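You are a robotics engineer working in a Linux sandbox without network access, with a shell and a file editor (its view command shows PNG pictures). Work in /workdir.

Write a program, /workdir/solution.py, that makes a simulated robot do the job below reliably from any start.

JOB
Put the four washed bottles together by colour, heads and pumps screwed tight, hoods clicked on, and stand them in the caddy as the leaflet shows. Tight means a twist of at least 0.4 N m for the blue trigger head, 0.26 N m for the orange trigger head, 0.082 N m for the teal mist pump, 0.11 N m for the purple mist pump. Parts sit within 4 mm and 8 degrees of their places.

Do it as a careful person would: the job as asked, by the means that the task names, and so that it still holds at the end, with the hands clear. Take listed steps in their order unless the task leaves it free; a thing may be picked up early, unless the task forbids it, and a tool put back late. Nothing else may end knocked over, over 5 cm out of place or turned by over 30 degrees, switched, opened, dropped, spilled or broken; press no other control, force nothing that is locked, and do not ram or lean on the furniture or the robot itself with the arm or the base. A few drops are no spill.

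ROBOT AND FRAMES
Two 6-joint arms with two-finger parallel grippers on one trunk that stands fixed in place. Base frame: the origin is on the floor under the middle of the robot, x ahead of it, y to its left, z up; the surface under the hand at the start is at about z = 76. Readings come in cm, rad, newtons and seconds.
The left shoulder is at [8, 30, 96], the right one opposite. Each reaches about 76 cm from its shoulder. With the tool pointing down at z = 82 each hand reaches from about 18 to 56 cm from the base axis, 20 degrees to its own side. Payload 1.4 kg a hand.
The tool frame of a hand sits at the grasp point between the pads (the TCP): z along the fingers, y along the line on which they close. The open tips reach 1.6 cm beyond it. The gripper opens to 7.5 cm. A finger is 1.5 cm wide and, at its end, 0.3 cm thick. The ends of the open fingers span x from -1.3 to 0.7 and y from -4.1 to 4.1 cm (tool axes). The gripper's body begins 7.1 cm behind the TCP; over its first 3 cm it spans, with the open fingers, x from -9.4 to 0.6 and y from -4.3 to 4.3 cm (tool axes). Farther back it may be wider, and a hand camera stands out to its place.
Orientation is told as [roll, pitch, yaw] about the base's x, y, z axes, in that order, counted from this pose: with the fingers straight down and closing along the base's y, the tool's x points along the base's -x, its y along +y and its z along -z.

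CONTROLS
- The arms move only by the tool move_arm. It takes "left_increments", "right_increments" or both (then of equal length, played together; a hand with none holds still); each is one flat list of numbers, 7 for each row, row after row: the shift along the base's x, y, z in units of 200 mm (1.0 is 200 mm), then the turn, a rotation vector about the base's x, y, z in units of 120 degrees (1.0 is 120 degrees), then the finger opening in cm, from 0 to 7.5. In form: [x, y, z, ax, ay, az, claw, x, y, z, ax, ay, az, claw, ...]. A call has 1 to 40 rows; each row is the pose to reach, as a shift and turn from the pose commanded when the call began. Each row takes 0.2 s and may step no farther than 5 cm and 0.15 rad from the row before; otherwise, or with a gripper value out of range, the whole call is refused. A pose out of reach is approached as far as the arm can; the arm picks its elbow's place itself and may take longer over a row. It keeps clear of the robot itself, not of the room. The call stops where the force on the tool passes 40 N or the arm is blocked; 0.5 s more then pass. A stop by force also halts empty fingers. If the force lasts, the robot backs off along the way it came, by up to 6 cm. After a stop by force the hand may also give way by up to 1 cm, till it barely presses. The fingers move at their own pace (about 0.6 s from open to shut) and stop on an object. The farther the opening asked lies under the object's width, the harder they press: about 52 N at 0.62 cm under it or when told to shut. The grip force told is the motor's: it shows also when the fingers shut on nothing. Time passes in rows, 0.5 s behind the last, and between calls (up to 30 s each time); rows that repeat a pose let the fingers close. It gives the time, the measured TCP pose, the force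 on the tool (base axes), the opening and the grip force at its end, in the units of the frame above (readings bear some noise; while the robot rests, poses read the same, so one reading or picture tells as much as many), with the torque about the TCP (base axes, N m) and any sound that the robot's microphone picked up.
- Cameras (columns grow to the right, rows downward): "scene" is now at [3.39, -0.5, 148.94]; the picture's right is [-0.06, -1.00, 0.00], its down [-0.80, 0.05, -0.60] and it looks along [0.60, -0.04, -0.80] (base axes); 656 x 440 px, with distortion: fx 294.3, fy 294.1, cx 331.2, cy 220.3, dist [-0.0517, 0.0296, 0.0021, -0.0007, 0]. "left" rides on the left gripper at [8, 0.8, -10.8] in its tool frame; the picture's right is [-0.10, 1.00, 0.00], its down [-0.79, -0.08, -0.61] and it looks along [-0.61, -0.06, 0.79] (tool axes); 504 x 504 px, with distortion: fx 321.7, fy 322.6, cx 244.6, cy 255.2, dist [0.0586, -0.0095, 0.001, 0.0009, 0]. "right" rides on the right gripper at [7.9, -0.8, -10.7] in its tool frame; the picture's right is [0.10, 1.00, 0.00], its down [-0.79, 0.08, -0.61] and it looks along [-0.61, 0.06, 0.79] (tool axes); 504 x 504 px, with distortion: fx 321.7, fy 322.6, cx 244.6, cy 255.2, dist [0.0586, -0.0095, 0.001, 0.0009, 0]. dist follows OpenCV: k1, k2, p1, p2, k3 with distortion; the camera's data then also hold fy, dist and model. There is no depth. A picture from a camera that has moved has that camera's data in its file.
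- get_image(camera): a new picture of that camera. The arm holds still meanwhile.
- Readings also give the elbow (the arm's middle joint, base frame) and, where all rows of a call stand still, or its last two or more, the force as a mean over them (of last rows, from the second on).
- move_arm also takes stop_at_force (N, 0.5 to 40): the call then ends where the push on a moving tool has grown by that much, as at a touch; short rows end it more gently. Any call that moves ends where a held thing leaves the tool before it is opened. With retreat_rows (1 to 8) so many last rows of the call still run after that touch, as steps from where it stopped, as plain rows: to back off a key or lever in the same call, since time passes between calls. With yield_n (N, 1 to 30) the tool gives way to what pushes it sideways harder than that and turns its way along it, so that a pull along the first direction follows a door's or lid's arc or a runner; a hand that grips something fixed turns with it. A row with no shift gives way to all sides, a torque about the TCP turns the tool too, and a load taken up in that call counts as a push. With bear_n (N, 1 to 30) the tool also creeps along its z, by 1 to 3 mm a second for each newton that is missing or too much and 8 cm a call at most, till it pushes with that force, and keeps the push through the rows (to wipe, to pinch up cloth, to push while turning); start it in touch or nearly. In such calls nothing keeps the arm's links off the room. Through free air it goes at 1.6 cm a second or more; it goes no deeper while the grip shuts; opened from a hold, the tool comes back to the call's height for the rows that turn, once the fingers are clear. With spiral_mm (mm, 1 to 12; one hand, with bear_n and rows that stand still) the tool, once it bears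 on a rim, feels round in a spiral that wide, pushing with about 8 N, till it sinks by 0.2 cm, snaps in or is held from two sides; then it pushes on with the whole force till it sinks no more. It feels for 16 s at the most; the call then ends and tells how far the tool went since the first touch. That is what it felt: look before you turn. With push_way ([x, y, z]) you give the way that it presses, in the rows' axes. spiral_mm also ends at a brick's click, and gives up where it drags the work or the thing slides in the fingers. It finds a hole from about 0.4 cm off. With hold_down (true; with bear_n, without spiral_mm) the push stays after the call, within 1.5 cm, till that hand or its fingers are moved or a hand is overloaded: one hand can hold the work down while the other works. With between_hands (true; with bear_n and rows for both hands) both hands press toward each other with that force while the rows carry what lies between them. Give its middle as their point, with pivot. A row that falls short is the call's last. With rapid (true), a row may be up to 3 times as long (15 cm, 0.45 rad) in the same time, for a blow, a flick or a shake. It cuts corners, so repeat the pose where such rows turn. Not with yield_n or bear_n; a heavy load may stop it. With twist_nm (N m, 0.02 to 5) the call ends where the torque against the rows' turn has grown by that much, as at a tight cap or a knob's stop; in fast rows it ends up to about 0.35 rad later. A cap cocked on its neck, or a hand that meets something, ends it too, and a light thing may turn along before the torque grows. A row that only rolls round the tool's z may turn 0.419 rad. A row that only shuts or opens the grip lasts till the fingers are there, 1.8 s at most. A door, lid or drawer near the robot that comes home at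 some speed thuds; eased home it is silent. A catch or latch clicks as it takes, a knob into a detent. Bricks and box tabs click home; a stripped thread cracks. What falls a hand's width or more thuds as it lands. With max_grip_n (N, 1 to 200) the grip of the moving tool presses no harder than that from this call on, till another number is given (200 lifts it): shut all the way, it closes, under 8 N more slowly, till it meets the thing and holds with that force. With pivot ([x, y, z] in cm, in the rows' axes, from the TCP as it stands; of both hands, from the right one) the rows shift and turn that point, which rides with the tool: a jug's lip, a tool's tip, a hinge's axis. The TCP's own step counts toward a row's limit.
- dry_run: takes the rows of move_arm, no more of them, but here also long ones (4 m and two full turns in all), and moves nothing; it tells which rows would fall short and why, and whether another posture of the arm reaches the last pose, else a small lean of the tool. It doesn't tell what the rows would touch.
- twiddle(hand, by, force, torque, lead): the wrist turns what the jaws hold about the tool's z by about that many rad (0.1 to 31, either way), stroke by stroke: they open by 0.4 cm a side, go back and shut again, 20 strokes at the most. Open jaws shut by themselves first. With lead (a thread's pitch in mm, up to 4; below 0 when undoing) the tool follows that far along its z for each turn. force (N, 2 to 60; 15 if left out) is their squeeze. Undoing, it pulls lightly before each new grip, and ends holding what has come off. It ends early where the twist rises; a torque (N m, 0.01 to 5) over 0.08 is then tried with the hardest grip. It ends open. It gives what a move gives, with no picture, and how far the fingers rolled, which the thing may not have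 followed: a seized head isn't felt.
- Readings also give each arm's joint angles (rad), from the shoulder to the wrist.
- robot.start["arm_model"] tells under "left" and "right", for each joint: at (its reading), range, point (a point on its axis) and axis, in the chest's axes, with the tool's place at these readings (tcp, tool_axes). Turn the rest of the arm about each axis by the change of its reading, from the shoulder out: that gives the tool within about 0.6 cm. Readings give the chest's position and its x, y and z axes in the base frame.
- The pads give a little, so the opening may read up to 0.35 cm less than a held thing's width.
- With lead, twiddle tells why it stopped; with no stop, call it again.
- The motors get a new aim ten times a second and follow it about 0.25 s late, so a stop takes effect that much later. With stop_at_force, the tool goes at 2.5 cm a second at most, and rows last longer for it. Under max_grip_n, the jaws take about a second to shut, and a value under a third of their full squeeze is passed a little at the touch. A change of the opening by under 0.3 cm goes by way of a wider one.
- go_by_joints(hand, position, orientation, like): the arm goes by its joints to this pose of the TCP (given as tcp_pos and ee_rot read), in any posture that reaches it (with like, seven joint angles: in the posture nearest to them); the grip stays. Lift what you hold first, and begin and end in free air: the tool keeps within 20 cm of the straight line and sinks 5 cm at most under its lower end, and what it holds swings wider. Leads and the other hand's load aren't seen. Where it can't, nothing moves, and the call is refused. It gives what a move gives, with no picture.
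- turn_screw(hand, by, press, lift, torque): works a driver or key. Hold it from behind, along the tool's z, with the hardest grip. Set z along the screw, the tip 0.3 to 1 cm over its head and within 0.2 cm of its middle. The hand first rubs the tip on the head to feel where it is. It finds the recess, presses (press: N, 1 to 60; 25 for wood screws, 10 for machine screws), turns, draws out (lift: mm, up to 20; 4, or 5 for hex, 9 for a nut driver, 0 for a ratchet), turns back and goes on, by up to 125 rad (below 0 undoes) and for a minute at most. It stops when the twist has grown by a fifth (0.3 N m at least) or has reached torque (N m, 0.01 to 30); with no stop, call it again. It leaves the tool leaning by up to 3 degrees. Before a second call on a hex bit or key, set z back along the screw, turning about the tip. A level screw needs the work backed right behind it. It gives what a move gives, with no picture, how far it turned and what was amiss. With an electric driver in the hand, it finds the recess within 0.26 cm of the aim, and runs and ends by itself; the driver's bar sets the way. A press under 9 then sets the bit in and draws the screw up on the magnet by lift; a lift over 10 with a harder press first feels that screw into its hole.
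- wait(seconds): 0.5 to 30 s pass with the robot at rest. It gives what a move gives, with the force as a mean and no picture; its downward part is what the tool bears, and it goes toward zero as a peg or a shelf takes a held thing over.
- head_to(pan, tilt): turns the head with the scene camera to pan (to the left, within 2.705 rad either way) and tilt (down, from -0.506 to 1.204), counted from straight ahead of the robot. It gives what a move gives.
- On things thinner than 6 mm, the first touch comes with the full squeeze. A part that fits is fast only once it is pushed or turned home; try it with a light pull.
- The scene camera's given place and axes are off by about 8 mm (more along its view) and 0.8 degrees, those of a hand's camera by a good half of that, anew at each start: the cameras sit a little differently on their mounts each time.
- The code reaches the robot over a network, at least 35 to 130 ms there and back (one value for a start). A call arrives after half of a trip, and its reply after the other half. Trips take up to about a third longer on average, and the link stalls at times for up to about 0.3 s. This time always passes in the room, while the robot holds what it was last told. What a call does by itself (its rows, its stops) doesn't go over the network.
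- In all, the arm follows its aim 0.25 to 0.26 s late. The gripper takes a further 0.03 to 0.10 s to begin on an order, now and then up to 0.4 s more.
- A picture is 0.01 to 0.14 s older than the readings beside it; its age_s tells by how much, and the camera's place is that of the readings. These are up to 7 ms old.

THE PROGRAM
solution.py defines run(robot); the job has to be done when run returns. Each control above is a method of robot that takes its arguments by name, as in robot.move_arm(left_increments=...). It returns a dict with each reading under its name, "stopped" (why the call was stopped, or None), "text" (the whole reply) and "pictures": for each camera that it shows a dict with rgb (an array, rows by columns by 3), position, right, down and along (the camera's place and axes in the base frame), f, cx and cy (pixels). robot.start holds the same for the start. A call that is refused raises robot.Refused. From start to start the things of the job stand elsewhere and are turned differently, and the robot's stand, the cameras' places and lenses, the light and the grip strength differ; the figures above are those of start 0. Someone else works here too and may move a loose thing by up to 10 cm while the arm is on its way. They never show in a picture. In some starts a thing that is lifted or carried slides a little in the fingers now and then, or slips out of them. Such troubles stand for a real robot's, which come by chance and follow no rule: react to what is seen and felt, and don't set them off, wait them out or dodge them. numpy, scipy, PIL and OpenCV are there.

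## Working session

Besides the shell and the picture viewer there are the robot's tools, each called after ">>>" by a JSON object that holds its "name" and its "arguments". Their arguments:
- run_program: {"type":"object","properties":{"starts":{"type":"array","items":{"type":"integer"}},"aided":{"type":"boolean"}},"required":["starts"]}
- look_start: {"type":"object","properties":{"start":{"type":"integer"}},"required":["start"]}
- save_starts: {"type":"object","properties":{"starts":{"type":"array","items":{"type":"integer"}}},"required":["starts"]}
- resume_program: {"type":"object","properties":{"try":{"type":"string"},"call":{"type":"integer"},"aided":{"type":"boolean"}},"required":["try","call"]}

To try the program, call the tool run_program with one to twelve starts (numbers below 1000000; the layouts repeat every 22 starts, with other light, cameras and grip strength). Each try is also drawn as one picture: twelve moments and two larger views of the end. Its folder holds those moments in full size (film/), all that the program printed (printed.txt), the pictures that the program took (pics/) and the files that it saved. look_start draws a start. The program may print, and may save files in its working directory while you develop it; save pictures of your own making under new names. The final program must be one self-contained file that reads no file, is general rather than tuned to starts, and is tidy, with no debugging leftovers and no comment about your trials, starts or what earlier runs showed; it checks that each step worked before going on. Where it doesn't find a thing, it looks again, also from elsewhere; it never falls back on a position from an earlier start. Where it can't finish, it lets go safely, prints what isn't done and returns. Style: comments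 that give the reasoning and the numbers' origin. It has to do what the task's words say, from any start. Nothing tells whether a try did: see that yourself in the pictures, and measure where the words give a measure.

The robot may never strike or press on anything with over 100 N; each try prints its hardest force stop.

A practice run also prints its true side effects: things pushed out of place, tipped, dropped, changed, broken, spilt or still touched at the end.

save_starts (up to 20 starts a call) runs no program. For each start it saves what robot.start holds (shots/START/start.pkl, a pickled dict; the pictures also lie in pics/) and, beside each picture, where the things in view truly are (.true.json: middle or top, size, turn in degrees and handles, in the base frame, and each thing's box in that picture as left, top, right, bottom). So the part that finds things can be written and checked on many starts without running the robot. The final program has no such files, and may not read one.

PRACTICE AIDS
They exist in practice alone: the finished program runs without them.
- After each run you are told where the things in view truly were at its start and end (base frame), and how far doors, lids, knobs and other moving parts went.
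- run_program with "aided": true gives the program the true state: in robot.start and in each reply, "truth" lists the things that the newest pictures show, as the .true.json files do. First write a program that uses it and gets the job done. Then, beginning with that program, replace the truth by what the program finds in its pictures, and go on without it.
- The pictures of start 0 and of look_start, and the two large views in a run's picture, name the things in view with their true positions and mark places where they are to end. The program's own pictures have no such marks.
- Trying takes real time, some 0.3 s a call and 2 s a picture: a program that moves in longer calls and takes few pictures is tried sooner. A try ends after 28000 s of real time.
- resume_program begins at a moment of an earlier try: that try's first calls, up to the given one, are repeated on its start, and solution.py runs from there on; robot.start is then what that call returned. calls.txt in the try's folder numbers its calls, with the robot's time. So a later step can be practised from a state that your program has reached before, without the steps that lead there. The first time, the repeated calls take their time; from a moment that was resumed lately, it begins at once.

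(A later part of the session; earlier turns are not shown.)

```bash
cd /workdir; cat src/g_plan.py
```

```text
# ---------------------------------------------------------------------------------------------
# Room for an arm, and ways through it
# ---------------------------------------------------------------------------------------------

@lru_cache(None)
def probes(hand):
    """Points over a hand, the way each moves as the fingers open, and the margin each keeps.
    They lie closest at the fingertips; the margin grows with their spacing."""
    groups = [(PALM.skin(1.5), 0), (CAMERA_BODY[hand].skin(1.2), 0)]
    for side, shape in FINGERS.items():
        groups += [(solid.skin(spacing), side) for solid, spacing in zip(shape.solids, (0.4, 0.8, 1.2))]
    points = np.vstack([p for p, _ in groups])
    sides = np.concatenate([np.full(len(p), side) for p, side in groups])
    return points, np.outer(sides, [0, 0.5, 0]), np.clip(-0.07 * (points[:, 2] + 1), 0, 0.7)


def hand_points(hand, T, opening):
    points, slide, margin = probes(hand)
    return carry(T, points + np.multiply.outer(opening, slide)), margin


def gaps(points, obstacles, reach, floor=True):
    flat = points.reshape(-1, 3)
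    found = np.minimum(flat[:, 2] - ground(flat, 0.2), reach) if floor else np.full(len(flat), float(reach))
    low, high = flat.min(0) - reach, flat.max(0) + reach
    for shape, T in obstacles:
        corners = carry(T, shape.corners)
        if (corners.max(0) > low).all() and (corners.min(0) < high).all():
            found = np.minimum(found, shape.gap(T, flat, reach))
    return found.reshape(points.shape[:-1])


def limb_clearance(arm, q, opening, obstacles):
    """Balls stand for the wrist, the motor beside it and the forearm."""
    joints = arm.body(q)[0]
    wrist, bend, elbow, way = joints[:, 3], joints[:, 2], joints[:, 1], arm.motor_way(joints)
    balls = [wrist + k * way for k in (0, 4, 6.5)] + [(wrist + bend) / 2 + 4 * way]
    balls += [bend + k * (elbow - bend) for k in (0, 0.2, 0.4, 0.6)]
    return np.minimum(gaps(np.stack(balls, 1), obstacles, 6.3).min(-1) - 4.3, off_trunk(arm, q, opening))


def clearance(arm, q, opening, obstacles, load=None):
    """The least distance, up to 2 cm, of the arm from obstacles and bench in each of the postures q.
    load is a held shape with its pose in the tool frame."""
    T = arm.tool(q)
    points, margin = hand_points(arm.hand, T, opening)
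    least = np.minimum((gaps(points, obstacles, 2.7) - margin).min(-1), limb_clearance(arm, q, opening, obstacles))
    if load:
        least = np.minimum(least, gaps(carry(T @ load[1], load[0].skin(0.7)), obstacles, 2).min(-1))
    return least


def extremes(T, opening):
    """The outermost corners of fingers and camera: enough for quick tests of many tool poses."""
    corners = np.array([[-0.6, 0.2, 1.4], [0.7, 0.2, 1.4], [-9.2, 2.4, -5.4], [0.9, 2.4, -5.4]])
    corners = corners + np.multiply.outer(opening, [[0, 0.5, 0]])
    corners[..., 2:, 1] = np.maximum(corners[..., 2:, 1], 4.4)  # the palm
    camera = [[x, y, z] for x, z in ((10.1, -11.2), (8.7, -9.3), (7.9, -12.9)) for y in (-2, 2)]
    camera = np.broadcast_to(camera, corners.shape[:-2] + (6, 3))
    return carry(T, np.concatenate([corners, corners * [1, -1, 1], camera], -2))


def above_bench(T, opening):
    points = extremes(T, opening)
    return (points[..., 2] - ground(points)).min(-1)


def off_trunk(arm, q, opening):
    """The robot keeps off itself by its own readings, so this test does without the calibration."""
    return gaps(extremes(forward(arm.hand, q), opening), [(TRUNK, HOME)], 2, False).min(-1)


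def densely(waypoints):
    """A path through postures in steps of about a centimetre at the hand."""
    return np.vstack([np.linspace(a, b, int(norm((b - a) * [45, 45, 35, 25, 18, 10])) + 2)
                      for a, b in zip(waypoints, waypoints[1:])])


def find_path(arm, start, goal, opening, obstacles, load, margin, ceiling):
    """A way between two postures that keeps a margin from obstacles: straight if it can be, else
    lifted by as little as will do, else by way of a random posture. Near its ends it may be as tight
    as they are; away from them the hand stays more than ceiling above the bench."""
    def clear(waypoints):
        path = densely(waypoints)
        count, T = np.arange(len(path)), arm.tool(path)
        height, aside = above_bench(T, opening), norm(T[:, None, :2, 3] - T[[0, -1], :2, 3], axis=2)
        if (height < np.minimum(ceiling, (height[[0, -1]] + 1.2 * aside).min(1) - 2)).any():
            return None
        need = np.minimum(margin, np.minimum(ends[0] + 0.06 * margin * count, ends[1] + 0.06 * margin * count[::-1]) - 0.15)
        for part in (count[3::6], count):
            if len(part) and (clearance(arm, path[part], opening, obstacles, load) < need[part]).any():
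                return None
        return path

    def raised(q, height):
        for back in np.linspace(0, 1, 6):  # the higher it goes, the less far the arm reaches
            T = arm.tool(q)
            inward = unit((arm.body(q)[0][0] - T[:3, 3]) * [1, 1, 0])
            lifted = arm.posture(shifted(T, height * (UP + back * inward)))
            if leeway(lifted) > 0.05:
                return lifted
        return q + [0, -0.02 * height, 0, 0, 0, 0]

    def choices():
        yield [start, goal]
        for height in (3, 6, 10, 15, 20):
            first, last, middle = (raised(q, height) for q in (start, goal, (start + goal) / 2))
            yield from ([start, middle, goal], [start, first, goal], [start, last, goal],
                        [start, first, last, goal], [start, first, raised((first + last) / 2, 5), last, goal])
        for k in range(150):
            first, last = raised(start, RNG.uniform(0, 14)), raised(goal, RNG.uniform(0, 14))
            middle = first + RNG.uniform(0.2, 0.8) * (last - first) + RNG.normal(0, 0.15 + k / 400, 6)
            if leeway(middle) > 0.05:
                yield [start, first, middle, last, goal] if k % 3 else [start, middle, goal]

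    ends = clearance(arm, np.array([start, goal]), opening, obstacles, load)
    return next((path for path in map(clear, choices()) if path is not None), None)


TALLEST = 16.5  # a finished bottle or a head in the rack stands no higher above the bench


def surroundings(cell, arm):
    return FIXTURES + cell.loose(arm.held) + cell.other(arm).shapes()


def standing_by(cell, arm, *without):
    """What stands round an arm once the other one is parked."""
    return FIXTURES + cell.loose(*without) + cell.other(arm).shapes(PARKED)


def travel(cell, arm, goal):
    """While something is lost it may stand anywhere, so the hand then goes over the top if it can."""
    load, obstacles = (arm.held.shape, arm.grip) if arm.held else None, surroundings(cell, arm)
    for margin, ceiling in [(1.2, TALLEST)] * cell.wary + [(1.2, 0), (0.4, 0)]:
        path = find_path(arm, arm.q, goal, arm.opening, obstacles, load, margin, ceiling)
        if path is not None:
            break
    else:
        raise Failed(f'no clear way for the {arm.hand} arm')
    arm.refuge = None
    stopped = cell.follow(arm, path, 0.4 if margin < 1 else 0.7 if load else 1)
    if stopped:
        raise Failed(f'the {arm.hand} arm stopped on its way: {stopped}')


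def retreat(cell, arm):
    """Takes a hand back from among things, letting go of whatever it has not properly taken."""
    if arm.pick and not arm.held and not arm.snagged:
        cell.jaws(arm, max(arm.pick.opening, arm.opening))
        arm.pick = None
    refuge, arm.refuge = arm.refuge, None
    if refuge is not None:
        cell.line(arm, refuge, partly=True, stop_at_force=25)


def park(cell, *arms):
    for arm in arms:
        if not arm.parked:
            travel(cell, arm, PARKED)


# ---------------------------------------------------------------------------------------------
# Choosing a grasp that works both where a thing is and where it is to go
# ---------------------------------------------------------------------------------------------

BACK = 4.5  # the straight part of an approach or retreat


class Grasps:
    """Random grasps round the axis of a shape at pose T: tool (the tool's pose in the shape's
    frame), the width between the pads, the opening to come in with, and a merit. They keep off
    the bench there and at some pose of the goal. A grasp's lean is the angle between the fingers
    and the way down the axis."""

    def __init__(self, shape, T, count, goal=None, handles=None):
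        usable = [h for h in shape.handles if (handles is None or h[0] in handles) and (goal is None or goal.allows(h[0]))]
        chosen = RNG.integers(len(usable), size=count)
        what, low, high, self.width = (np.array(column)[chosen] for column in zip(*usable))
        frame = np.where((what == 'nozzle')[:, None, None], NOZZLE, HOME)
        self.opening = np.minimum(self.width + RNG.choice([0.6, 0.9, 1.4, 2.2], count), FULL_OPEN)
        z, way, up = RNG.uniform(low, high), RNG.choice([-1, 1], count), (T[2, :3] @ frame[:, :3, :3]).T
        # On a lying handle the fingers close about level and come from above.
        turn, lean = np.where(abs(up[2]) < 0.7, [
            np.arctan2(up[1], up[0]) + RNG.normal(size=count) * RNG.choice([0.06, 0.4], count),
            np.arccos(up[2].clip(-1, 1)) + RNG.uniform(-1.4, 1.4, count)
        ], [RNG.uniform(0, 2 * np.pi, count),
            RNG.uniform(0, 2, count) * (RNG.random(count) > 0.04) + (np.pi - 2) * (up[2] < 0)])
        turn = np.where(np.isin(what, ('shroud', 'nozzle')), np.round(turn / np.pi) * np.pi, turn)  # flat sides
        lean = lean * (goal is None or not goal.from_above)
        contact = np.c_[RNG.uniform(-0.7, 0.1, count) * abs(np.sin(lean)), np.zeros(count), RNG.uniform(-1.2, 0.9, count)]
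        self.tool = (frame @ pose(np.outer(z, UP)) @ spin(2, turn) @ spin(1, lean) @ spin(2, np.pi * (way < 0))
                     @ TOOL_DOWN @ pose(-contact))
        # Few grasps on a low thing clear the bench by chance, so the pads slide up till they do.
        for rest in [T] + ([goal.poses[RNG.integers(len(goal.poses), size=count)]] if goal else []):
            placed = rest @ self.tool
            short = np.clip(RNG.uniform(0.22, 0.45, count) - above_bench(placed, self.opening), 0, 3)
            self.tool = self.tool @ pose(short[:, None] * placed[:, 2, :3] * [1, 0, 1])
        # A round handle touches a pad along a line. The longer that is, the less the thing can
        # swivel; the deeper inside the pad, the less a small error matters.
        on_handle = inv(frame) @ self.tool
        line = on_handle[:, 2, 3:] + np.linspace(-2.4, 2.4, 25)
        x, _, ahead = np.moveaxis(carry(inv(on_handle), line[..., None] * UP), -1, 0)
        depth = np.min([1.4 - ahead, 0.7 - x, 0.77 * (x + 0.6) + 0.64 * (1.4 - ahead), x + 1.9, ahead + 2.6], 0)
        depth[(line < low[:, None]) | (line > high[:, None])] = 0
        length, depth = 0.2 * (depth > 0.1).sum(1), depth.max(1)
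        self.merit = (0.6 * np.minimum(length, 2.2) + 2.5 * np.minimum(depth, 0.7)
                      - (what == 'neck') - (what == 'tube') * (1.5 - 0.2 * z) - 0.5 * (what == 'nozzle'))
        self.what, self.twists = what, (lean == 0) & np.isin(what, ('collar', 'hood') if shape.round else 'shroud')
        self.keep((length > 0.7) & (depth > 0.35))

    def keep(self, which):
        for name, column in vars(self).items():
            setattr(self, name, column[which])

    def fits(self, hand, shape, i):
        """How far the open fingers stay from the rest of the thing on their way in; below zero
        if they would hit it, or shut on anything but the handle."""
        def least(T, opening):
            points, margin = hand_points(hand, T, opening)
            return (gaps(points, [(shape, HOME)], 1.5, False) - margin / 2).min(-1)
        found = np.min([least(backed(self.tool[i], back), self.opening[i]) for back in (0, 1.2, 2.8)], 0)
        return np.where(least(self.tool[i], self.width[i] + 0.2) < -0.03, -1, found)


def backed(T, by):
    return T @ pose([0, 0, -by])


def lift_needed(cell, thing, T):
    """How far a thing at pose T has to rise to come free, or None if something is over it."""
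    if thing.kinds[0] in TUBE and T[2, 2] > 0.9 and T[2, 3] > 83:
        return TUBE[thing.kinds[0]] + 0.9  # it hangs by its tube in a rack or a neck
    if thing.kinds[0] == 'body' and in_caddy(T):
        return 5.0
    skin = carry(T, thing.shape.skin(0.4))
    rising = gaps(skin + np.arange(0, 13, 0.4)[:, None, None] * UP, FIXTURES + cell.loose(thing), 1, False)
    # It may brush along what it touches now, and a light touch on the way only nudges it.
    if (rising >= np.minimum(rising[0] - 0.1, 0)).all():
        return 3.0


def reachable(arm, T, opening, lift):
    """Leeway of the arm at tool poses T, backed off from them and lifted; -1 if the hand would
    meet the bench or the robot's own plate."""
    found = np.where(above_bench(T, opening) > 0.2, 9.0, -1)
    for other in (lambda A: A, lambda A: backed(A, BACK), lambda A: shifted(A, lift * UP)):
        i = np.flatnonzero(found > 0.03)
        poses = other(T[i])
        x, _, z = np.moveaxis(extremes(inv(arm.base) @ poses, opening[i]), -1, 0)
        off_plate = ((x > PLATE[0] + 0.3) | (z > PLATE[1] + 0.3)).all(-1)
        found[i] = np.where(off_plate, np.minimum(found[i], leeway(arm.posture(poses))), -1)
    return found


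def room(arm, T, opening, width, lift, obstacles):
    """Clearance of the open hand coming in to T, and of the shut one as it lifts."""
    found = np.full(len(T), 2.0)
    stages = [(backed(T, back), opening) for back in (0, 1.5, 3, BACK)]
    stages += [(shifted(T, by * UP), width) for by in np.linspace(0, lift, int(lift / 1.6) + 2)[1:]]
    for poses, jaws in stages:
        i = np.flatnonzero(found > 0.1)
        if len(i):
            found[i] = np.minimum(found[i], clearance(arm, arm.posture(poses[i]), jaws[i], obstacles))
    return found


def comfort(arm, T, leeways, gap):
    """The merit of tool poses. Across the body the readings err most, and a camera that looks
    upward sees no furniture to put that right."""
    across = -SIDE[arm.hand] * (inv(arm.base) @ T)[..., 1, 3]
    return (5 * np.minimum(leeways, 0.3) + 4 * np.minimum(gap, 0.4) + 0.7 * np.minimum(gap, 1)
            - 0.07 * np.maximum(across, 0) - 1.5 * ramp((T @ arm.mount)[..., 2, 2], -0.55, 0.1))


class Pick:
    """One way to take a thing, and perhaps to put it somewhere."""

    def __init__(self, arm, grasps, i, lift, merit):
        self.arm, self.lift, self.merit, self.goal = arm, lift, merit, None
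        for name in ('tool', 'width', 'opening', 'what', 'twists'):
            setattr(self, name, getattr(grasps, name)[i])


def batches(order, size=120, most=2400):
    return [order[k:k + size] for k in range(0, min(len(order), most), size)]


def find_picks(arm, shape, T, lift, obstacles, grasps, wanted=60):
    """The best grasps that can take a shape from pose T."""
    if not len(grasps.tool):
        return []
    tools, picks = T @ grasps.tool, []
    leeways = reachable(arm, tools, grasps.opening, lift)
    hopes = grasps.merit + comfort(arm, tools, leeways, above_bench(tools, grasps.opening))
    order = np.argsort(-hopes - RNG.uniform(0, 1, len(tools)))
    for i in batches(order[leeways[order] > 0.06]):
        i = i[clearance(arm, arm.posture(tools[i]), grasps.opening[i], obstacles) > 0.1]
        if len(i):
            gap = grasps.fits(arm.hand, shape, i)
            i, gap = i[gap > 0.15], gap[gap > 0.15]
        if len(i):
            gap = np.minimum(gap, room(arm, tools[i], grasps.opening[i], grasps.width[i], lift, obstacles))
            merits = grasps.merit[i] + comfort(arm, tools[i], leeways[i], gap)
            picks += [Pick(arm, grasps, k, lift, merit) for k, merit in zip(i[gap > 0.15], merits[gap > 0.15])]
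        if len(picks) >= wanted:
            break
    return sorted(picks, key=lambda p: -p.merit)


class Goal:
    """Poses at any of which a thing may be set down from drop cm above, with a merit for each. The
    work there may need the fingers straight from above, or gain by a grasp that can twist. For a
    mere stopover any handle will do."""

    def __init__(self, poses, drop, merits=0.0, from_above=False, twisting=0.0, stopover=False):
        self.poses, self.drop = poses.reshape(-1, 4, 4), drop
        self.merits = np.zeros(len(self.poses)) + merits
        self.from_above, self.twisting, self.stopover = from_above, twisting, stopover

    def allows(self, handle):
        return self.stopover or handle not in MAKESHIFT


def turned(T, count=24):
    """The poses T, each turned about its own z in even steps."""
    return (T.reshape(-1, 1, 4, 4) @ spin(2, np.arange(count) * 2 * np.pi / count)).reshape(-1, 4, 4)


def find_places(picks, goal, obstacles, least=1.0):
    """For each of one arm's picks, the best pose of the goal that it can set the thing at, and that
    one's merit. least scales the margins that are asked for."""
    arm = picks[0].arm
    tools, openings, widths = (np.array([getattr(p, name) for p in picks]) for name in ('tool', 'opening', 'width'))
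    T = (goal.poses[None] @ tools[:, None]).reshape(-1, 4, 4)
    grasp, place = np.divmod(np.arange(len(T)), len(goal.poses))
    leeways = reachable(arm, T, openings[grasp], goal.drop)
    order = np.argsort(-(comfort(arm, T, leeways, 0) + goal.merits[place] + RNG.uniform(0, 1, len(T))))
    best, merits = np.zeros(len(tools), int), np.full(len(tools), -np.inf)
    for k, i in enumerate(batches(order[leeways[order] > 0.11 * least])):
        if k > 5 and merits.max() > -np.inf:
            break
        for j, gap in zip(i, room(arm, T[i], openings[grasp[i]], widths[grasp[i]], goal.drop, obstacles)):
            merit = comfort(arm, T[j], leeways[j], gap) + goal.merits[place[j]]
            if gap > 0.2 * least and merit > merits[grasp[j]]:
                best[grasp[j]], merits[grasp[j]] = place[j], merit
    return goal.poses[best], merits


def serving(arm, grasps, poses, lift):
    """For each of some poses of a thing and each grasp, the arm's leeway there."""
    T = (poses[:, None] @ grasps.tool).reshape(-1, 4, 4)
    return reachable(arm, T, np.tile(grasps.opening, len(poses)), lift).reshape(len(poses), -1)


def keep_serving(arm, grasps, goal, obstacles):
    """Grasps that reach none of a sample of the goal's poses are not worth a closer look."""
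    grasps.keep(np.arange(min(len(grasps.tool), 90000 // min(len(goal.poses), 24))))
    if len(grasps.tool):
        some = goal.poses[RNG.permutation(len(goal.poses))[:90000 // len(grasps.tool)]]
        there = serving(arm, grasps, some, goal.drop).max(0)
        grasps.merit += 3 * np.minimum(there, 0.3) + goal.twisting * grasps.twists
        grasps.keep(there > 0.1)
    if len(goal.poses) == 1 and len(grasps.tool):
        grasps.keep(clearance(arm, arm.posture(goal.poses[0] @ grasps.tool), grasps.opening, obstacles) > 0.15)


def find_transfer(cell, thing, lift, goal):
    """The best Pick, with its goal pose, that takes a thing to the goal in one grasp, or None."""
    found = []
    for arm in cell.free_arms() if len(goal.poses) else ():
        obstacles = standing_by(cell, arm, thing)
        grasps = Grasps(thing.shape, thing.pose, 30000, goal)
        grasps.keep(reachable(arm, thing.pose @ grasps.tool, grasps.opening, lift) > 0.06)
        keep_serving(arm, grasps, goal, obstacles)
        picks = find_picks(arm, thing.shape, thing.pose, lift, obstacles, grasps)
        for pick, place, merit in zip(picks, *find_places(picks, goal, obstacles)) if picks else ():
            pick.goal, pick.merit = place, pick.merit + merit
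            found += [pick] * bool(merit > -np.inf)
    return max(found, key=lambda p: p.merit, default=None)


def find_route(cell, thing, goal):
    """The first Pick on a thing's way to the goal, and whether it leads right there. Failing
    that it leads to a place from which one more grasp does, or two more."""
    lift = lift_needed(cell, thing, thing.pose)
    for regrasps in range(3 if lift else 0):
        goal = stopovers(cell, thing, goal) if regrasps else goal
        pick = find_transfer(cell, thing, lift, goal)
        if pick:
            return pick, not regrasps
    return None, False


def find_place(cell, arm, goal):
    """The best pose of the goal for what an arm holds, or None."""
    arm.pick.tool = inv(arm.grip)
    if len(goal.poses) and goal.allows(arm.pick.what) and (not goal.from_above or angle(-arm.grip[:3, 2], UP) < 0.25):
        place, merit = find_places([arm.pick], goal, standing_by(cell, arm, arm.held), least=0.4)
        return place[0] if merit[0] > -np.inf else None


def on_mat(cell, thing, count, attitudes):
    """Random poses on the mat, each with one of some attitudes (tilt and roll in degrees), and
    how far each stays from everything else."""
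    tilt, roll = np.transpose(np.array(attitudes)[RNG.integers(len(attitudes), size=count)]) * DEG
    T = laid(thing.shape, np.c_[RNG.uniform(*zip(MAT_X, MAT_Y, (-np.pi, np.pi)), (count, 3)), tilt, roll, np.zeros(count)])
    # What lies may roll a little, so it stays farther from the mat's edge.
    corners, border = carry(T, thing.shape.corners[::3]), np.where(tilt > 0.1, 2.5, 0.5)
    T = T[ground(corners, -border[:, None]).min(1) == MAT_TOP]
    points = carry(T, thing.shape.skin(1.5))
    gap = np.minimum(gaps(points, FIXTURES + cell.loose(thing), 5, False), gaps(points, [(TRUNK, cell.base)], 5, False))
    # Under a rack there is room, but no way in from above.
    gap = np.minimum(gap, gaps(points * [1, 1, 0] + 84.2 * UP, [(PUMP_RACK, HOME), (HEAD_RACK, pose(-2.2 * UP))], 5, False)).min(1)
    return T[gap > 1.5], gap[gap > 1.5]


def attitudes(cell, thing):
    """How a thing rests by itself on the mat, as tilt and roll. A round one lies on any side: it
    keeps its present roll, or takes one at which the fingers that hold it are level."""
    arm = cell.holder(thing)
    if not thing.round:
        rolls = [-90, 90]
    elif arm:
        rolls = np.arctan2(*arm.grip[1, :2]) / DEG + np.array([0, 180])
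    else:
        rolls = [np.arctan2(thing.pose[2, 1], -thing.pose[2, 0]) / DEG]
    return [(102 if thing.kinds == ('head',) else 90, roll) for roll in rolls] + [(0, 0)] * (thing.kinds[0] not in TUBE)


def stopovers(cell, thing, goal=None):
    """Places to set a thing down from which a new grasp takes it on to the goal, the better the
    more easily. Standing is better than lying, since it cannot roll."""
    T, gap = on_mat(cell, thing, 1500, attitudes(cell, thing))
    T, gap = T[:250], gap[:250]
    merits = 0.4 * gap + 3 * np.maximum(T[:, 2, 2], 0) - 0.02 * norm(T[:, :3, 3] - thing.middle, axis=1)
    onward = np.full(len(T), float(goal is None))
    for arm in cell.arms.values() if goal and len(goal.poses) else ():
        for lying in np.unique(T[:, 2, :3].round(3), axis=0):
            alike = np.flatnonzero(norm(T[:, 2, :3] - lying, axis=1) < 0.01)
            grasps = Grasps(thing.shape, T[alike[0]], 6000, goal)
            grasps.keep(above_bench(T[alike[0]] @ grasps.tool, grasps.opening) > 0.2)
            keep_serving(arm, grasps, goal, FIXTURES + cell.loose(thing))
            grasps.keep(np.argsort(-grasps.merit - RNG.uniform(0, 2, len(grasps.tool)))[:400])
            if len(grasps.tool):
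                grasps.keep((grasps.fits(arm.hand, thing.shape, slice(None)) > 0.2) & ~np.isin(grasps.what, MAKESHIFT))
            if len(grasps.tool):
                ease = serving(arm, grasps, T[alike], 3)
                onward[alike] = np.maximum(onward[alike], (ease > 0.1).any(1) + np.minimum((ease > 0.2).mean(1), 0.3) * 4)
    return Goal(T[onward > 0], 3, (merits + 3 * onward)[onward > 0], stopover=True)


TOP_GRASP = {'pump': LOOSE['pump'] + 0.7, 'head': LOOSE['head'] + 4.4}  # the TCP above a bottle's bottom
MAT_STROKE = 3.4  # most of the wrist's roll


def unrolled(arm, T, grip):
    """Poses of a thing held with that grip, turned about its axis till the wrist's roll is in mid-range."""
    for _ in range(2):
        T = T @ spin(2, -SIDE[arm.hand] * arm.posture(T @ inv(grip))[..., 5])
    return T


def stations(cell, bottle):
    """Places all along the mat to stand a bottle at for work from straight above, by either hand
    through a whole stroke, with their merits, and whether the first is where it stands already."""
    T, gap = on_mat(cell, bottle, 1200, [(0, 0)])
    obstacles = FIXTURES + cell.loose(bottle)
    stays = bottle.standing and abs(bottle.pose[2, 3] - ground(bottle.middle)) < 0.3 and not cell.holder(bottle)
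    if stays:
        T, gap = np.r_[[bottle.pose], T], np.r_[gaps(carry(bottle.pose, bottle.shape.skin(1.5)), obstacles, 5, False).min(), gap]
    grip = inv(pose(TOP_GRASP[CLOSURE[bottle.colour]] * UP) @ TOOL_DOWN)
    merits = np.full(len(T), -np.inf)
    for arm in cell.arms.values():
        tools = unrolled(arm, T, grip)[:, None] @ spin(2, np.linspace(-1, 1, 5) * MAT_STROKE / 2) @ inv(grip)
        ease = np.minimum(leeway(arm.posture(tools)), leeway(arm.posture(backed(tools, BACK + 1.5)))).min(1)
        i = np.flatnonzero(ease > 0.1)[:120]
        if len(i):
            free = clearance(arm, arm.posture(tools[i].reshape(-1, 4, 4)), 4.5, obstacles).reshape(len(i), -1).min(1)
            # Farther from the bench's edge, a bottle that is knocked over stays on it.
            merit = (10 * np.minimum(ease[i], 0.25) + free + 0.3 * gap[i] - 0.01 * abs(T[i, 1, 3] + 3)
                     - 0.1 * np.maximum(BENCH_X[0] + 13 - T[i, 0, 3], 0))
            merits[i] = np.maximum(merits[i], np.where(free > 0.8, merit, -np.inf))
    least = max(merits.max() - 1.5, 0)
    stays = stays and merits[0] > (0 if bottle.stationed else least - 0.6)
    if stays:
        merits[0] = max(merits[0], least - 0.6) + 2.5  # what moving it would cost
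    order = np.argsort(-merits)[:np.sum(merits > least)]
    best = order[np.sort(np.unique(T[order, 1, 3] // 5, return_index=True)[1])]
    if not len(best):
        raise Failed(f'no place to work on the {bottle}')
    return T[best], merits[best], stays
```

```bash
cd /workdir; cat src/g_sight.py src/g_track.py
```

```text
# ---------------------------------------------------------------------------------------------
# Looking for things
# ---------------------------------------------------------------------------------------------

def in_the_way(cell, thing, grow=0.03):
    """What may hide a thing."""
    return [(s, T, grow) for s, T in FURNITURE + [(TRAY, TRAY_POSE)] + cell.loose(thing)]


def look_at(cell, arms, points, distance, earlier=(), without=(), beside=(), side=(0, 0, 0)):
    """A picture of points from about that distance, by whichever of arms shows most of them from
    a side that the earlier views have not, or from the side given. None if no hand can get there.
    The other arm is parked first, unless it is at work; beside is then the room that it needs."""
    target, count, found = points.mean(0), 8000, []
    for arm in arms:
        blockers = FURNITURE + cell.loose(*without) + cell.other(arm).shapes() * bool(beside)
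        ways = at(spin(2, RNG.uniform(-np.pi, np.pi, count)) @ spin(1, RNG.uniform(0.6 if beside else 0.2, 1.3, count)), UP)
        far = distance * RNG.uniform(0.85, 1.4, count)
        # The camera aims below the target, which so stays above the fingers in the picture.
        cameras = (pose(target + far[:, None] * ways, swing(UP, -ways))
                   @ spin(2, RNG.uniform(-np.pi, np.pi, count)) @ spin(0, RNG.uniform(-0.45, -0.1, count)))
        postures = arm.posture(cameras @ inv(arm.mount))
        novelty = np.min([np.sin(angle(ways, v.pose[:3, 3] - target)) for v in earlier] + [np.full(count, 0.9)], 0)
        merits = (1.5 * novelty - 4 * abs(ways @ side - 0.65) - far / distance - 0.1 * norm(postures - arm.q, axis=1)
                  + np.minimum(leeway(postures), 0.3))
        usable = (leeway(postures) > 0.12) & (above_bench(cameras @ inv(arm.mount), arm.opening) > 3 + TALLEST * cell.wary)
        chosen = np.flatnonzero(usable)
        chosen = chosen[np.argsort(-merits[chosen] - RNG.uniform(0, 0.7, len(chosen)))[:240 if beside else 80]]
        obstacles = standing_by(cell, arm) + list(beside)
        for i in chosen[clearance(arm, postures[chosen], arm.opening, obstacles) > 1.7][:70] if len(chosen) else ():
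            eye, local = cameras[i, :3, 3], carry(inv(cameras[i]), points)
            slope = local[:, :2] / local[:, 2:]
            seen = (abs(slope) < 0.7).all(1) & (slope[:, 1] < 0.35)
            for shape, T in blockers + fingers(cameras[i] @ inv(arm.mount), arm.opening):
                seen &= shape.entry(T, eye, points - eye) > 1
            found.append((merits[i] + 3 * seen.mean(), arm, postures[i]))
    for _, arm, posture in sorted(found, key=lambda f: -f[0])[:3]:
        try:
            if not beside:
                park(cell, cell.other(arm))
            travel(cell, arm, posture)
            return cell.hand_view(arm)
        except Failed:
            continue


def area(xs, ys):
    return box(np.linspace(*xs, 7), np.linspace(*ys, 7), [MAT_TOP + 1.5])


# Directions spread evenly over the sphere, along a spiral that advances by the golden angle.
SIDES = at(spin(2, 2.39996 * np.arange(160)) @ spin(1, np.arccos(np.linspace(-0.994, 0.994, 160))), UP)


@lru_cache(None)
def looks(shape):
    """How a shape looks from each of SIDES: 56 points spread over what shows, whether each is
    white rather than coloured, and the area shown in cm2. A bottle's label counts as white."""
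    middle, size = (shape.low + shape.high) / 2, norm(shape.high - shape.low) / 2
    grid, found = box(*[np.linspace(-size, size, 60)] * 2, [-300]), []
    for side in SIDES:
        eye, rays = middle + 300 * side, grid @ swing(UP, side).T
        entries = np.array([solid.entry(eye, rays, -0.04) for solid in shape.solids])
        hits = np.flatnonzero(entries.min(0) < np.inf)
        i = hits[np.linspace(0, len(hits) - 1, 56).astype(int)]
        points, solids = eye + entries[:, i].min(0)[:, None] * rays[i], entries[:, i].argmin(0)
        white = np.array([solid.paint not in HUES for solid in shape.solids])[solids]
        if shape.handles[0][0] == 'body':
            white |= abs(points[:, 2] / shape.solids[1].high[2] - 0.37) < 0.25
        found.append((points, white, len(hits) * (2 * size / 59) ** 2))
    return [np.array(column) for column in zip(*found)]


class Evidence:
    """What each pixel of a view says for (up to 1) or against (down to -1) a part being there."""

    CELL = 3  # what lies behind a pixel is worked out for every third one

    def __init__(self, view, known):
        self.view, self.eye, self.maps = view, view.pose[:3, 3], {}
        v, u = np.mgrid[1:view.size[1]:self.CELL, 1:view.size[0]:self.CELL]
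        self.rays, self.grid = view.rays(np.c_[u.ravel(), v.ravel()]), u.shape
        floor = (MAT_TOP - self.eye[2]) / np.minimum(self.rays[:, 2], -1e-3)
        points = self.eye + floor[:, None] * self.rays
        on_bench = within(points, (BENCH_X[0], BENCH_Y[0], 0), (BENCH_X[1], BENCH_Y[1], 99))
        plain = self.entry([(PUMP_RACK, HOME, 0.1), (HEAD_RACK, HOME, 0.1), (TRAY, TRAY_POSE, 0.1)])
        # Caddy, leaflet and clutter bear the job's colours too, and so may what lies beyond the bench.
        busy = self.entry([(s, T, 0.3) for s, T in [(CADDY, HOME), (LEAFLET, HOME)] + CLUTTER])
        self.trust = self.full(np.where((busy > plain) | (busy > floor) & on_bench, 1, 0.4))
        self.depth = np.minimum(plain, busy + 0.5)
        self.leave_out([(s, view.pose @ T, grow + 0.1) for s, T, grow in view.robot] + [(s, T, 0.25) for s, T in known])
        # White shows where it is unlike the mat or the bench behind it.
        self.white = np.zeros_like(self.trust)
        for level in (MAT_TOP, BENCH_TOP):
            behind = self.full(on_bench & (ground(points) == level) & (self.depth == np.inf)) > 0
            if behind.sum() > 500:
                tints = view.tints[behind]
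                nearer = norm(tints[:, :2] - np.median(tints[::7, :2], 0), axis=1) - norm(tints[:, :2], axis=1)
                self.white[behind] = np.minimum(np.maximum(nearer / 0.15, -0.8), 0.8 * ramp(tints[:, 2], -0.3, 0.1))

    def entry(self, shapes):
        return np.min([s.entry(T, self.eye, self.rays, grow) for s, T, grow in shapes], 0)

    def leave_out(self, shapes):
        self.depth[self.entry(shapes) < np.inf] = 0
        self.maps = {}

    def full(self, coarse):
        return cv2.resize(np.float32(coarse.reshape(self.grid)), tuple(self.view.size), interpolation=cv2.INTER_NEAREST)

    def map(self, colour):
        """For each pixel: the evidence for that colour, that for white, and how far one sees there."""
        if colour not in self.maps:
            own, coloured = self.view.paint(colour), np.max([self.view.paint(c) for c in HUES], 0)
            # Another paint may be another thing in front, or a gleam, so it speaks less against this one.
            against = (1 - own) * (1 - 0.7 * np.maximum(coloured, self.white))
            values = np.dstack([own * self.trust - 0.7 * against, 0.5 * self.white * (1 - coloured) - 0.3 * own])
            self.maps[colour] = np.dstack([cv2.GaussianBlur(values, (0, 0), 1), np.where(self.view.lit, self.full(self.depth), 0)])
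        return self.maps[colour]

    def rays_through(self, colour, count):
        """Rows of the eye and a ray through a random pixel of that colour."""
        value, _, front = np.moveaxis(self.map(colour), -1, 0)
        pixels = np.argwhere((value > 0.5) & (front > 0))[:, ::-1]
        pixels = pixels[RNG.integers(len(pixels), size=count)] if len(pixels) > 3 else pixels[:0]
        return np.c_[np.tile(self.eye, (len(pixels), 1)), self.view.rays(pixels)]

    def at(self, points, colour, white=False):
        """The evidence at points, and whether each is in sight."""
        uv, depth = self.view.project(points)
        values = lookup(self.map(colour), uv)
        seen = (depth < values[..., 2]) & (depth > 2) & (uv > 0).all(-1) & (uv < self.view.size).all(-1)
        return np.where(white, values[..., 1], values[..., 0]) * seen, seen

    def of(self, thing, T):
        """For a thing at poses T: the evidence summed over its picture, that at its coloured points
        alone, and the number of these that are in sight."""
        towards = at(inv(T), self.eye) - thing.shape.centre
        points, white, size = (table[np.argmax(towards @ SIDES.T, -1)] for table in looks(thing.shape))
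        values, seen = self.at(carry(T, points), thing.colour, white)
        return np.array([values.sum(-1) * size / np.maximum(norm(towards, axis=-1), 12),
                         (values * ~white).sum(-1), (seen & ~white).sum(-1)])


def weigh(evidences, thing, T):
    return sum(e.of(thing, T) for e in evidences)


def laid(shape, guesses):
    """Poses from rows of x, y, yaw, tilt, roll and a height, or 0 for lying on mat or bench."""
    x, y, yaw, tilt, roll, height = guesses.T
    T = pose(np.c_[x, y, 0 * x]) @ spin(2, yaw) @ spin(1, tilt) @ spin(2, roll)
    corners = carry(T, shape.corners[::3])
    T[:, 2, 3] = np.where(height > 0, height, (ground(corners) - corners[..., 2]).max(1))
    return T


def ways_to_rest(thing):
    """Each as the mean and spread of the tilt in degrees, the height (see laid; None for any), how
    many poses of that kind are tried on the edges, and a handicap for the rarer kinds."""
    leaning = (90, 50, None, 6, 0.04)
    return {'body': [(0, 0, 0, 2, 0), (0, 0, CADDY_FLOOR, 1, 0.03), (95, 7, 0, 4, 0), leaning],
            'hood': [(0, 0, 0, 2, 0), (90, 0, 0, 3, 0.02), (0, 0, MAT_TOP + HOOD_SEAT, 1, 0.02), leaning],
            'pump': [(0, 0, PUMP_RACK.high[2], 1, 0), (100, 8, 0, 4, 0), (0, 0, MAT_TOP + LOOSE['pump'], 1, 0.01), leaning],
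            'head': [(0, 0, HEAD_RACK.high[2], 2, 0), (98, 9, 0, 8, 0), (180, 0, 0, 2, 0.03),
                     (0, 0, MAT_TOP + LOOSE['head'], 2, 0.01), leaning]}[thing.kinds[0]]


def first_guesses(thing, evidences, way):
    """Random poses of one kind, each covering a pixel of the thing's colour."""
    tilt, loose, height, wanted, _ = way
    count = 60000 if height is None else 700 * wanted + 500
    eyes, rays = np.hsplit(np.vstack([e.rays_through(thing.colour, count // len(evidences)) for e in evidences]), 2)
    if height is None and len(rays):
        # With the height unknown, only spots count that have the colour in the other views too.
        spots = eyes + rays * (RNG.uniform(BENCH_TOP, 92, (len(rays), 1)) - eyes[:, 2:]) / rays[:, 2:]
        agreed = sum(e.at(spots, thing.colour)[0] for e in evidences) + RNG.uniform(0, 1.5, len(spots))
        spots = np.tile(spots[np.argsort(-agreed)[:1500]], (6, 1))
    points, white, _ = looks(thing.shape)
    n, own = len(spots if height is None and len(rays) else rays), points[~white]
    roll = RNG.choice([-90, 90], n) + RNG.normal(0, loose, n)  # a head lies on its side
    guesses = np.c_[np.zeros((n, 2)), RNG.uniform(-np.pi, np.pi, n), RNG.normal(tilt, loose, n) * DEG, roll * DEG,
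                    np.full(n, 1 if height is None else height)]
    if n:
        T = laid(thing.shape, guesses)
        points = (T[:, :3, :3] @ own[RNG.integers(len(own), size=n), :, None])[..., 0] + T[:, :3, 3]
        if height is None:
            guesses[:, [0, 1, 5]] += spots - points
        else:
            guesses[:, :2] = (eyes + rays * (points - eyes)[:, 2:] / rays[:, 2:] - points)[:, :2]
    return guesses


def candidates(thing, evidences, way, obstacles):
    """The likeliest poses of one kind by colour: the best first guesses, bettered by random steps."""
    shape, (tilt, loose, height, wanted, _) = thing.shape, way
    marks = np.array([[0, 0, 0], [3 * (not thing.round), 0, shape.high[2]]])

    def distinct(guesses, scores, count):
        best = np.argsort(-scores)[:1500]
        chosen, guesses, scores, places = [], guesses[best], scores[best], carry(laid(shape, guesses[best]), marks)
        while len(chosen) < count and scores.max() > 0:
            chosen.append(scores.argmax())
            scores[norm(places - places[chosen[-1]], axis=2).max(1) < 0.15 * shape.high[2] + 0.6] = 0
        return guesses[chosen]

    guesses = first_guesses(thing, evidences, way)
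    if not len(guesses):
        return []
    scores = weigh(evidences, thing, laid(shape, guesses))[0]
    for size, kept in ((1.2, 40), (1, 24), (0.8, 14), (0.6, 8), (0.5, 6), (0.4, 4), (0.3, 4), (0.2, 4)):
        guesses = distinct(guesses, scores, kept * wanted)
        if not len(guesses):
            return []
        steps = RNG.normal(size=(8 + 160 // kept, len(guesses), 6)) * size * [0.5, 0.5, 0.3, 0.2, 0.25, 0.6 * (height is None)]
        steps[0] = 0
        trials = guesses + steps
        trials[..., 3] = np.clip(trials[..., 3], (tilt - 2 * loose) * DEG, (tilt + 2 * loose) * DEG)
        scores = weigh(evidences, thing, laid(shape, trials.reshape(-1, 6)))[0].reshape(len(steps), -1)
        guesses, scores = trials[scores.argmax(0), np.arange(len(guesses))], scores.max(0)
    # What is raised or leans needs something to rest on, and nothing reaches deep into something else.
    points = carry(laid(shape, guesses), shape.skin(1.0))
    if height != 0:
        scores[gaps(points, obstacles, 2, False).min(1) > 1.2] = 0
    if not height:
        scores[gaps(points, FURNITURE, 2).min(1) < -1] = 0
    return laid(shape, distinct(guesses, scores, wanted))


def search(cell, thing, evidences):
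    """Colours propose poses, and edges choose among them. Leaves the thing at the best pose and
    returns True if that is convincing, else at the most colourful one, or at None."""
    views, blockers, found = [e.view for e in evidences], in_the_way(cell, thing), []
    for way in ways_to_rest(thing):
        for guess in candidates(thing, evidences, way, FIXTURES + cell.loose(thing)):
            thing.pose = guess
            for shift, turn in ((0.4, 9), (0.3, 6), (0.2, 3)):
                cover = spread(shift, turn) if way[1] else resting(thing, shift, turn)
                sight = unit(thing.middle - views[-1].pose[:3, 3])  # along it, one view tells least
                cover[:3, :3] += np.outer(sight, sight) * (3 * shift) ** 2 * (way[2] is None)
                fit = Fit(views, [(thing.shape, thing.pose)], thing.middle, without_spin(thing, cover), blockers, 3)
                thing.pose = fit.move @ thing.pose
                if fit.support < 0.7 - 0.03 * turn:
                    break
            score, agreed, seen = weigh(evidences, thing, thing.pose)
            enough = fit.count > 40 and seen > 12 and agreed > 0.2 * seen
            # A wrong pose matches one view more easily than several.
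            single = sum(trace.share for trace in fit.traces) < 1
            found.append((fit.support * enough - way[4] - 0.06 * single, score, thing.pose))
        if found and max(f[0] for f in found) > 0.88:
            break
    # A right pose finds edges under 85 to 100 % of its outline, a wrong one under 75 % at most.
    sure = [f for f in found if f[0] > 0.78]
    cell.note('text', thing, 'search', len(views), np.sort([f[0] for f in found])[::-1][:3])
    thing.pose = (max(sure, key=lambda f: f[0]) if sure else max(found, key=lambda f: f[1], default=[None] * 3))[2]
    return bool(sure)


def set_right_way_round(cell, hood, views):
    """A hood's outline is the same either way round. But the darkest part of its open end has about
    a fifth of the hood's full brightness, that of its closed end more than half."""
    height, votes = hood.shape.high[2], 0
    for view, way in itertools.product(views, (-1, 1)):
        facing = way * hood.pose[:3, 2] @ unit(view.pose[:3, 3] - hood.middle)
        end = carry(hood.pose, lathe([(radius, height * (0.5 + 0.52 * way)) for radius in (0.25, 0.5, 0.75)]))
        end = end[view.shows(end, in_the_way(cell, hood, 0.2))]
        if facing > 0.35 and len(end) > 40:
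            dark, full = (np.percentile(lookup(view.rgb, view.project(points)[0]).max(1), share)
                          for points, share in ((end, 20), (carry(hood.pose, 0.9 * hood.shape.skin(0.4)), 85)))
            cell.note('text', 'END', hood, way, facing, dark / full)
            votes += way * facing * np.clip(dark / full - 0.5, -0.25, 0.25)
    if votes < 0:
        hood.pose = hood.pose @ pose(height * UP) @ spin(0, np.pi)


# The left and right half of the work. Then, for when nothing hints at a thing: the racks, behind
# the caddy, the tray, and the bench's far left, its two ends and its front edge.
AREAS = [area(*spans) for spans in (((-19, 22), (-8, 48)), ((-19, 14), (-46, -8)), ((0, 14), (-38, -14)), ((4, 15), (-16, 16)),
                                    ((8, 34), (-70, -38)), ((12, 36), (6, 46)), ((-19, 10), (-72, -40)),
                                    ((-19, 14), (38, 60)), ((-19, -4), (-20, 20)))]


def overview(cell):
    """Views of everything, from above whatever may stand on the bench."""
    views, cell.wary = [cell.scene_view()], True
    for hand, points, distance in [('left', AREAS[0], 36)] * 2 + [('right', AREAS[1], 30)] * 2:
        views += filter(None, [look_at(cell, [cell.arms[hand]], points, distance, views)])
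    cell.wary = False
    return views


def survey(cell, lost, views):
    """Finds the things in lost, first in the views given, then from as many further places as it
    takes. Those that stay unseen are left without a pose."""
    for thing in lost:
        thing.pose, thing.missing, thing.inspected, thing.stationed = None, True, False, False
    lost, areas = sorted(lost, key=lambda t: -t.shape.high[2]), itertools.cycle(AREAS[2:])
    for count in range(16):
        # A thing may still be rolling or toppling, so a fresh view is not tied to old ones.
        evidences = [Evidence(view, cell.loose(*lost)) for view in views[-3 if count else 0:]]
        for recent in [evidences, evidences[-2:], evidences[-1:]][:min(count, 2) + 1]:
            # What is found is left out of the evidence, which may clear the way for another part of its colour.
            colours = set(CLOSURE)
            while colours:
                tried, colours = [t for t in lost if t.colour in colours], set()
                for thing in tried:
                    hint = thing.pose if recent is not evidences else None
                    if search(cell, thing, recent):
                        lost.remove(thing)
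                        thing.missing = False
                        if thing.kinds == ('hood',):
                            set_right_way_round(cell, thing, [e.view for e in recent])
                        colours.add(thing.colour)
                        for evidence in evidences:
                            evidence.leave_out([(thing.shape, thing.pose, 0.25)])
                    elif hint is not None:
                        thing.pose = hint
        if not lost:
            return
        thing = lost[count // 3 % len(lost)]
        if thing.pose is not None and count % 4 < 3:
            points, distance = carry(thing.pose, thing.shape.skin(1.5)), 21
        else:
            points, distance = next(areas), 26
        views = views[-3:] + list(filter(None, [look_at(cell, cell.free_arms(), points, distance, views[-3:], lost)]))
    for thing in lost:
        thing.pose = None


# ---------------------------------------------------------------------------------------------
# Keeping track of things that have been found
# ---------------------------------------------------------------------------------------------

def without_spin(thing, cover):
    """A round thing's turn about its own axis does not show, so a fit shall leave it alone."""
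    keep = np.eye(6)
    if thing.round:
        keep[3:, 3:] -= 0.99 * np.outer(thing.pose[:3, 2], thing.pose[:3, 2])
    return keep @ cover @ keep.T


def resting(thing, shift, turn):
    """Covariance for a thing that may have moved along its support, but hardly off it."""
    if abs(thing.pose[2, 2]) > 0.995:
        return spread([shift, shift, 0.06], [0.4, 0.4, turn] if thing.kinds[0] == 'body' else [1, 1, turn])
    return spread([shift, shift, 0.15], [turn / 2, turn / 2, turn])


def level(thing):
    """What stands on mat, bench or the caddy's floor is truly upright and at that height."""
    floor = CADDY_FLOOR if in_caddy(thing.pose) else ground(thing.middle)
    if thing.standing and thing.kinds[0] not in TUBE and abs(thing.pose[2, 3] - floor) < 0.6:
        thing.pose = pose([*thing.middle[:2], floor], swing(thing.pose[:3, 2], UP) @ thing.pose[:3, :3])


def in_view(cell, thing, view, least=30):
    return len(Trace(view, [(thing.shape, thing.pose)], thing.middle, in_the_way(cell, thing), 3).uv) > least


def refit(cell, thing, views, cover, tries=2, least=0.68):
    """Moves a thing's noted pose to where the views show it and returns that Fit, or None if they
    do not show it there."""
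    parts, cover = [(thing.shape, thing.pose)], without_spin(thing, cover)
    fit = max((Fit(views, parts, thing.middle, cover, in_the_way(cell, thing), 3) for _ in range(tries)),
              key=lambda f: f.support)
    cell.note('fit', thing, views, fit)
    T = fit.move @ thing.pose
    if fit.count > 20 and fit.support > least and any(agreement(cell, view, thing, T) > 0.2 for view in views):
        thing.pose, thing.missing = T, False
        return fit


def agreement(cell, view, thing, T):
    """How much of its colour a view shows where a thing at pose T has it; 1 if too little of that is
    in sight. At the right pose this is above 0.25, and nearly always above 0.5."""
    towards = at(inv(T), view.pose[:3, 3]) - thing.shape.centre
    points, white, _ = (table[np.argmax(SIDES @ towards)] for table in looks(thing.shape))
    points = carry(T, points[~white])
    seen = view.shows(points, in_the_way(cell, thing, 0.3))
    if seen.sum() < 8 or seen.mean() < 0.4:
        return 1.0
    return lookup(view.paint(thing.colour), view.project(points[seen])[0]).mean()


def check(cell, view):
    """Notes the things that a view shows to be gone from their places."""
    for thing in cell.things:
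        if thing.pose is not None and not cell.holder(thing) and agreement(cell, view, thing, thing.pose) < 0.2:
            thing.missing = True
            cell.note('text', thing, 'MISSING')
    return view


def look(cell, arm):
    return check(cell, cell.hand_view(arm))


def see_resting(cell, arm, thing, *views):
    """Finds a thing that should rest about where it is noted; failing that, looks wider and wider.
    One view tells little about some turns, which a wide search would so leave to chance."""
    level(thing)
    if any(in_view(cell, thing, view) for view in views):
        doubt = arm.doubt(arm.q, thing.middle)
        for shift, turn, tries, least in ((0.15, 1.5, 1, 0.85), (0.3, 4, 2, 0.76), (0.7, 10, 4, 0.66)):
            if refit(cell, thing, views, resting(thing, shift, turn) + doubt, tries, least):
                thing.inspected = least > 0.7
                return
        thing.missing = True
    if thing.missing:
        raise Failed(f'the {thing} is not where it was')


def slack(arm, slide, swivel):
    """Covariance of a held thing. Flat pads fix it sideways, but it can slide along them, swivel
    between them, and roll a little about its own axis."""
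    axes, thing = np.kron(np.eye(2), arm.pose[:3, :3]), arm.held
    axes[:3, 3:] = np.cross(arm.pose[:3, :3].T, thing.middle - arm.pose[:3, 3]).T
    cover = axes @ spread([slide, 0.05, slide], [0.7, swivel, 0.7]) @ axes.T
    cover[3:, 3:] += np.outer(thing.pose[:3, 2], thing.pose[:3, 2]) * (0.6 * swivel * DEG) ** 2
    return cover


SLIPS = ((0.1, 1.5, 1, 0.86), (0.25, 5, 2, 0.78), (0.6, 14, 5, 0.68))  # slide, swivel, tries, least support


def see_held(cell, arm, view):
    for slide, swivel, tries, least in SLIPS if in_view(cell, arm.held, view) else ():
        if refit(cell, arm.held, [view], slack(arm, slide, swivel), tries, least):
            arm.grip = inv(arm.pose) @ arm.held.pose
            return True
    return False


def fit_base(cell, view, base, reach=1.0):
    """Fits what a held thing is to go on or in: a bottle, or else the caddy. None if too little shows."""
    shape, T = (base.shape, base.pose) if base else (CADDY, HOME)
    blockers = [blocker for blocker in in_the_way(cell, base) if blocker[0] is not shape]
    fit = Fit([view], [(shape, T)], at(T, shape.high * UP), spread(0.2 * reach, 0.3 * reach), blockers, 3)
    cell.note('text', f'base n{fit.count} sup{fit.support:.2f}', fit.step)
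    return fit if fit.count > 60 and fit.support > 0.7 else None


def sight(cell, arm, base, goal=None):
    """Finds exactly how a held thing stands to its base (see fit_base). One camera tells little
    along its line of sight, and a hand's own often does not show the base at all, so the other
    hand looks too. Given the tool's goal it goes where it sees well and is out of the way, else it
    looks from where it is. Each view is tied to the base, so that the arms' errors cancel."""
    thing, other = arm.held, cell.other(arm)
    views = [look(cell, arm)]
    see_held(cell, arm, views[0])
    if not other.parked:
        views.append(look(cell, other))
    views = [view for view in views if (in_view(cell, base, view, 70) if base else fit_base(cell, view, None))]
    if goal is not None and not other.held:
        low = carry(thing.pose, thing.shape.skin(1.2))
        points = np.vstack([low, low[low[:, 2] < low[:, 2].min() + 5] * [1, 1, 0] + (low[:, 2].min() - 2) * UP])
        beside = [part for T in (arm.pose, goal, backed(goal, BACK)) for part in arm.shapes(arm.posture(T), FULL_OPEN)]
        for _ in range(2 - len(views)):
            views += filter(None, [look_at(cell, [other], points, 23, views, [thing, base], beside)])
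    if base:
        see_resting(cell, other if len(views) > 1 else arm, base, *views)
    tied = [(view, fit) for view in views for fit in [fit_base(cell, view, base)] if fit]
    for view, fit in tied:
        view.pose = inv(fit.move) @ view.pose
    pivot, views = thing.middle, [view for view, _ in tied]
    doubt = 1.5 * arm.doubt(arm.q, pivot) + spread(0.08, 0.3)
    for slide, swivel, tries, least in SLIPS if views else ():
        fit = refit(cell, thing, views, slack(arm, slide, swivel) + doubt, tries + 1, least - 0.06)
        if fit:
            # Part of the difference is the arm's error, the rest lies in the grip.
            seen, cover = thing.pose, np.linalg.inv(fit.weight + fit.prior) + slack(arm, slide, swivel) + spread(0.1, 1)
            arm.learn(arm.q, seen @ inv(arm.grip), np.linalg.inv(cover), pivot)
            arm.grip = inv(arm.tool(arm.q)) @ seen
            arm.locate()
            return True
    return False


def inspect(cell, thing):
    """What lies is seen from close by and from two sides before a grasp is chosen for it; a hood
    from both its ends."""
    if thing.standing or thing.inspected:
        return
    views, hood = [], thing.kinds == ('hood',)
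    for way in (1, -1):
        points, side = carry(thing.pose, thing.shape.skin(1.5)), hood * way * thing.pose[:3, 2]
        views += filter(None, [look_at(cell, cell.free_arms(), points, 19, views, [thing], side=side)])
    if views and not refit(cell, thing, views, spread(0.35, 5), 3):
        thing.missing = True
        raise Failed(f'the {thing} is not where it was')
    if hood:
        set_right_way_round(cell, thing, views)
    thing.inspected = True


def find_missing(cell):
    """Looks for what is gone from its place: from the head, then round where it was, then elsewhere."""
    lost = [thing for thing in cell.things if thing.missing]
    if not lost:
        return
    hints = [thing.middle for thing in lost if thing.pose is not None]
    for thing in lost:
        thing.pose = None
    cell.wary = True
    try:
        park(cell, *cell.arms.values())
        views = [check(cell, cell.scene_view())]
        for x, y, _ in hints[:2]:
            views += filter(None, [look_at(cell, cell.free_arms(), area((x - 9, x + 9), (y - 9, y + 9)), 27, views)])
    finally:
        cell.wary = False
    survey(cell, [thing for thing in cell.things if thing.missing], views)
```

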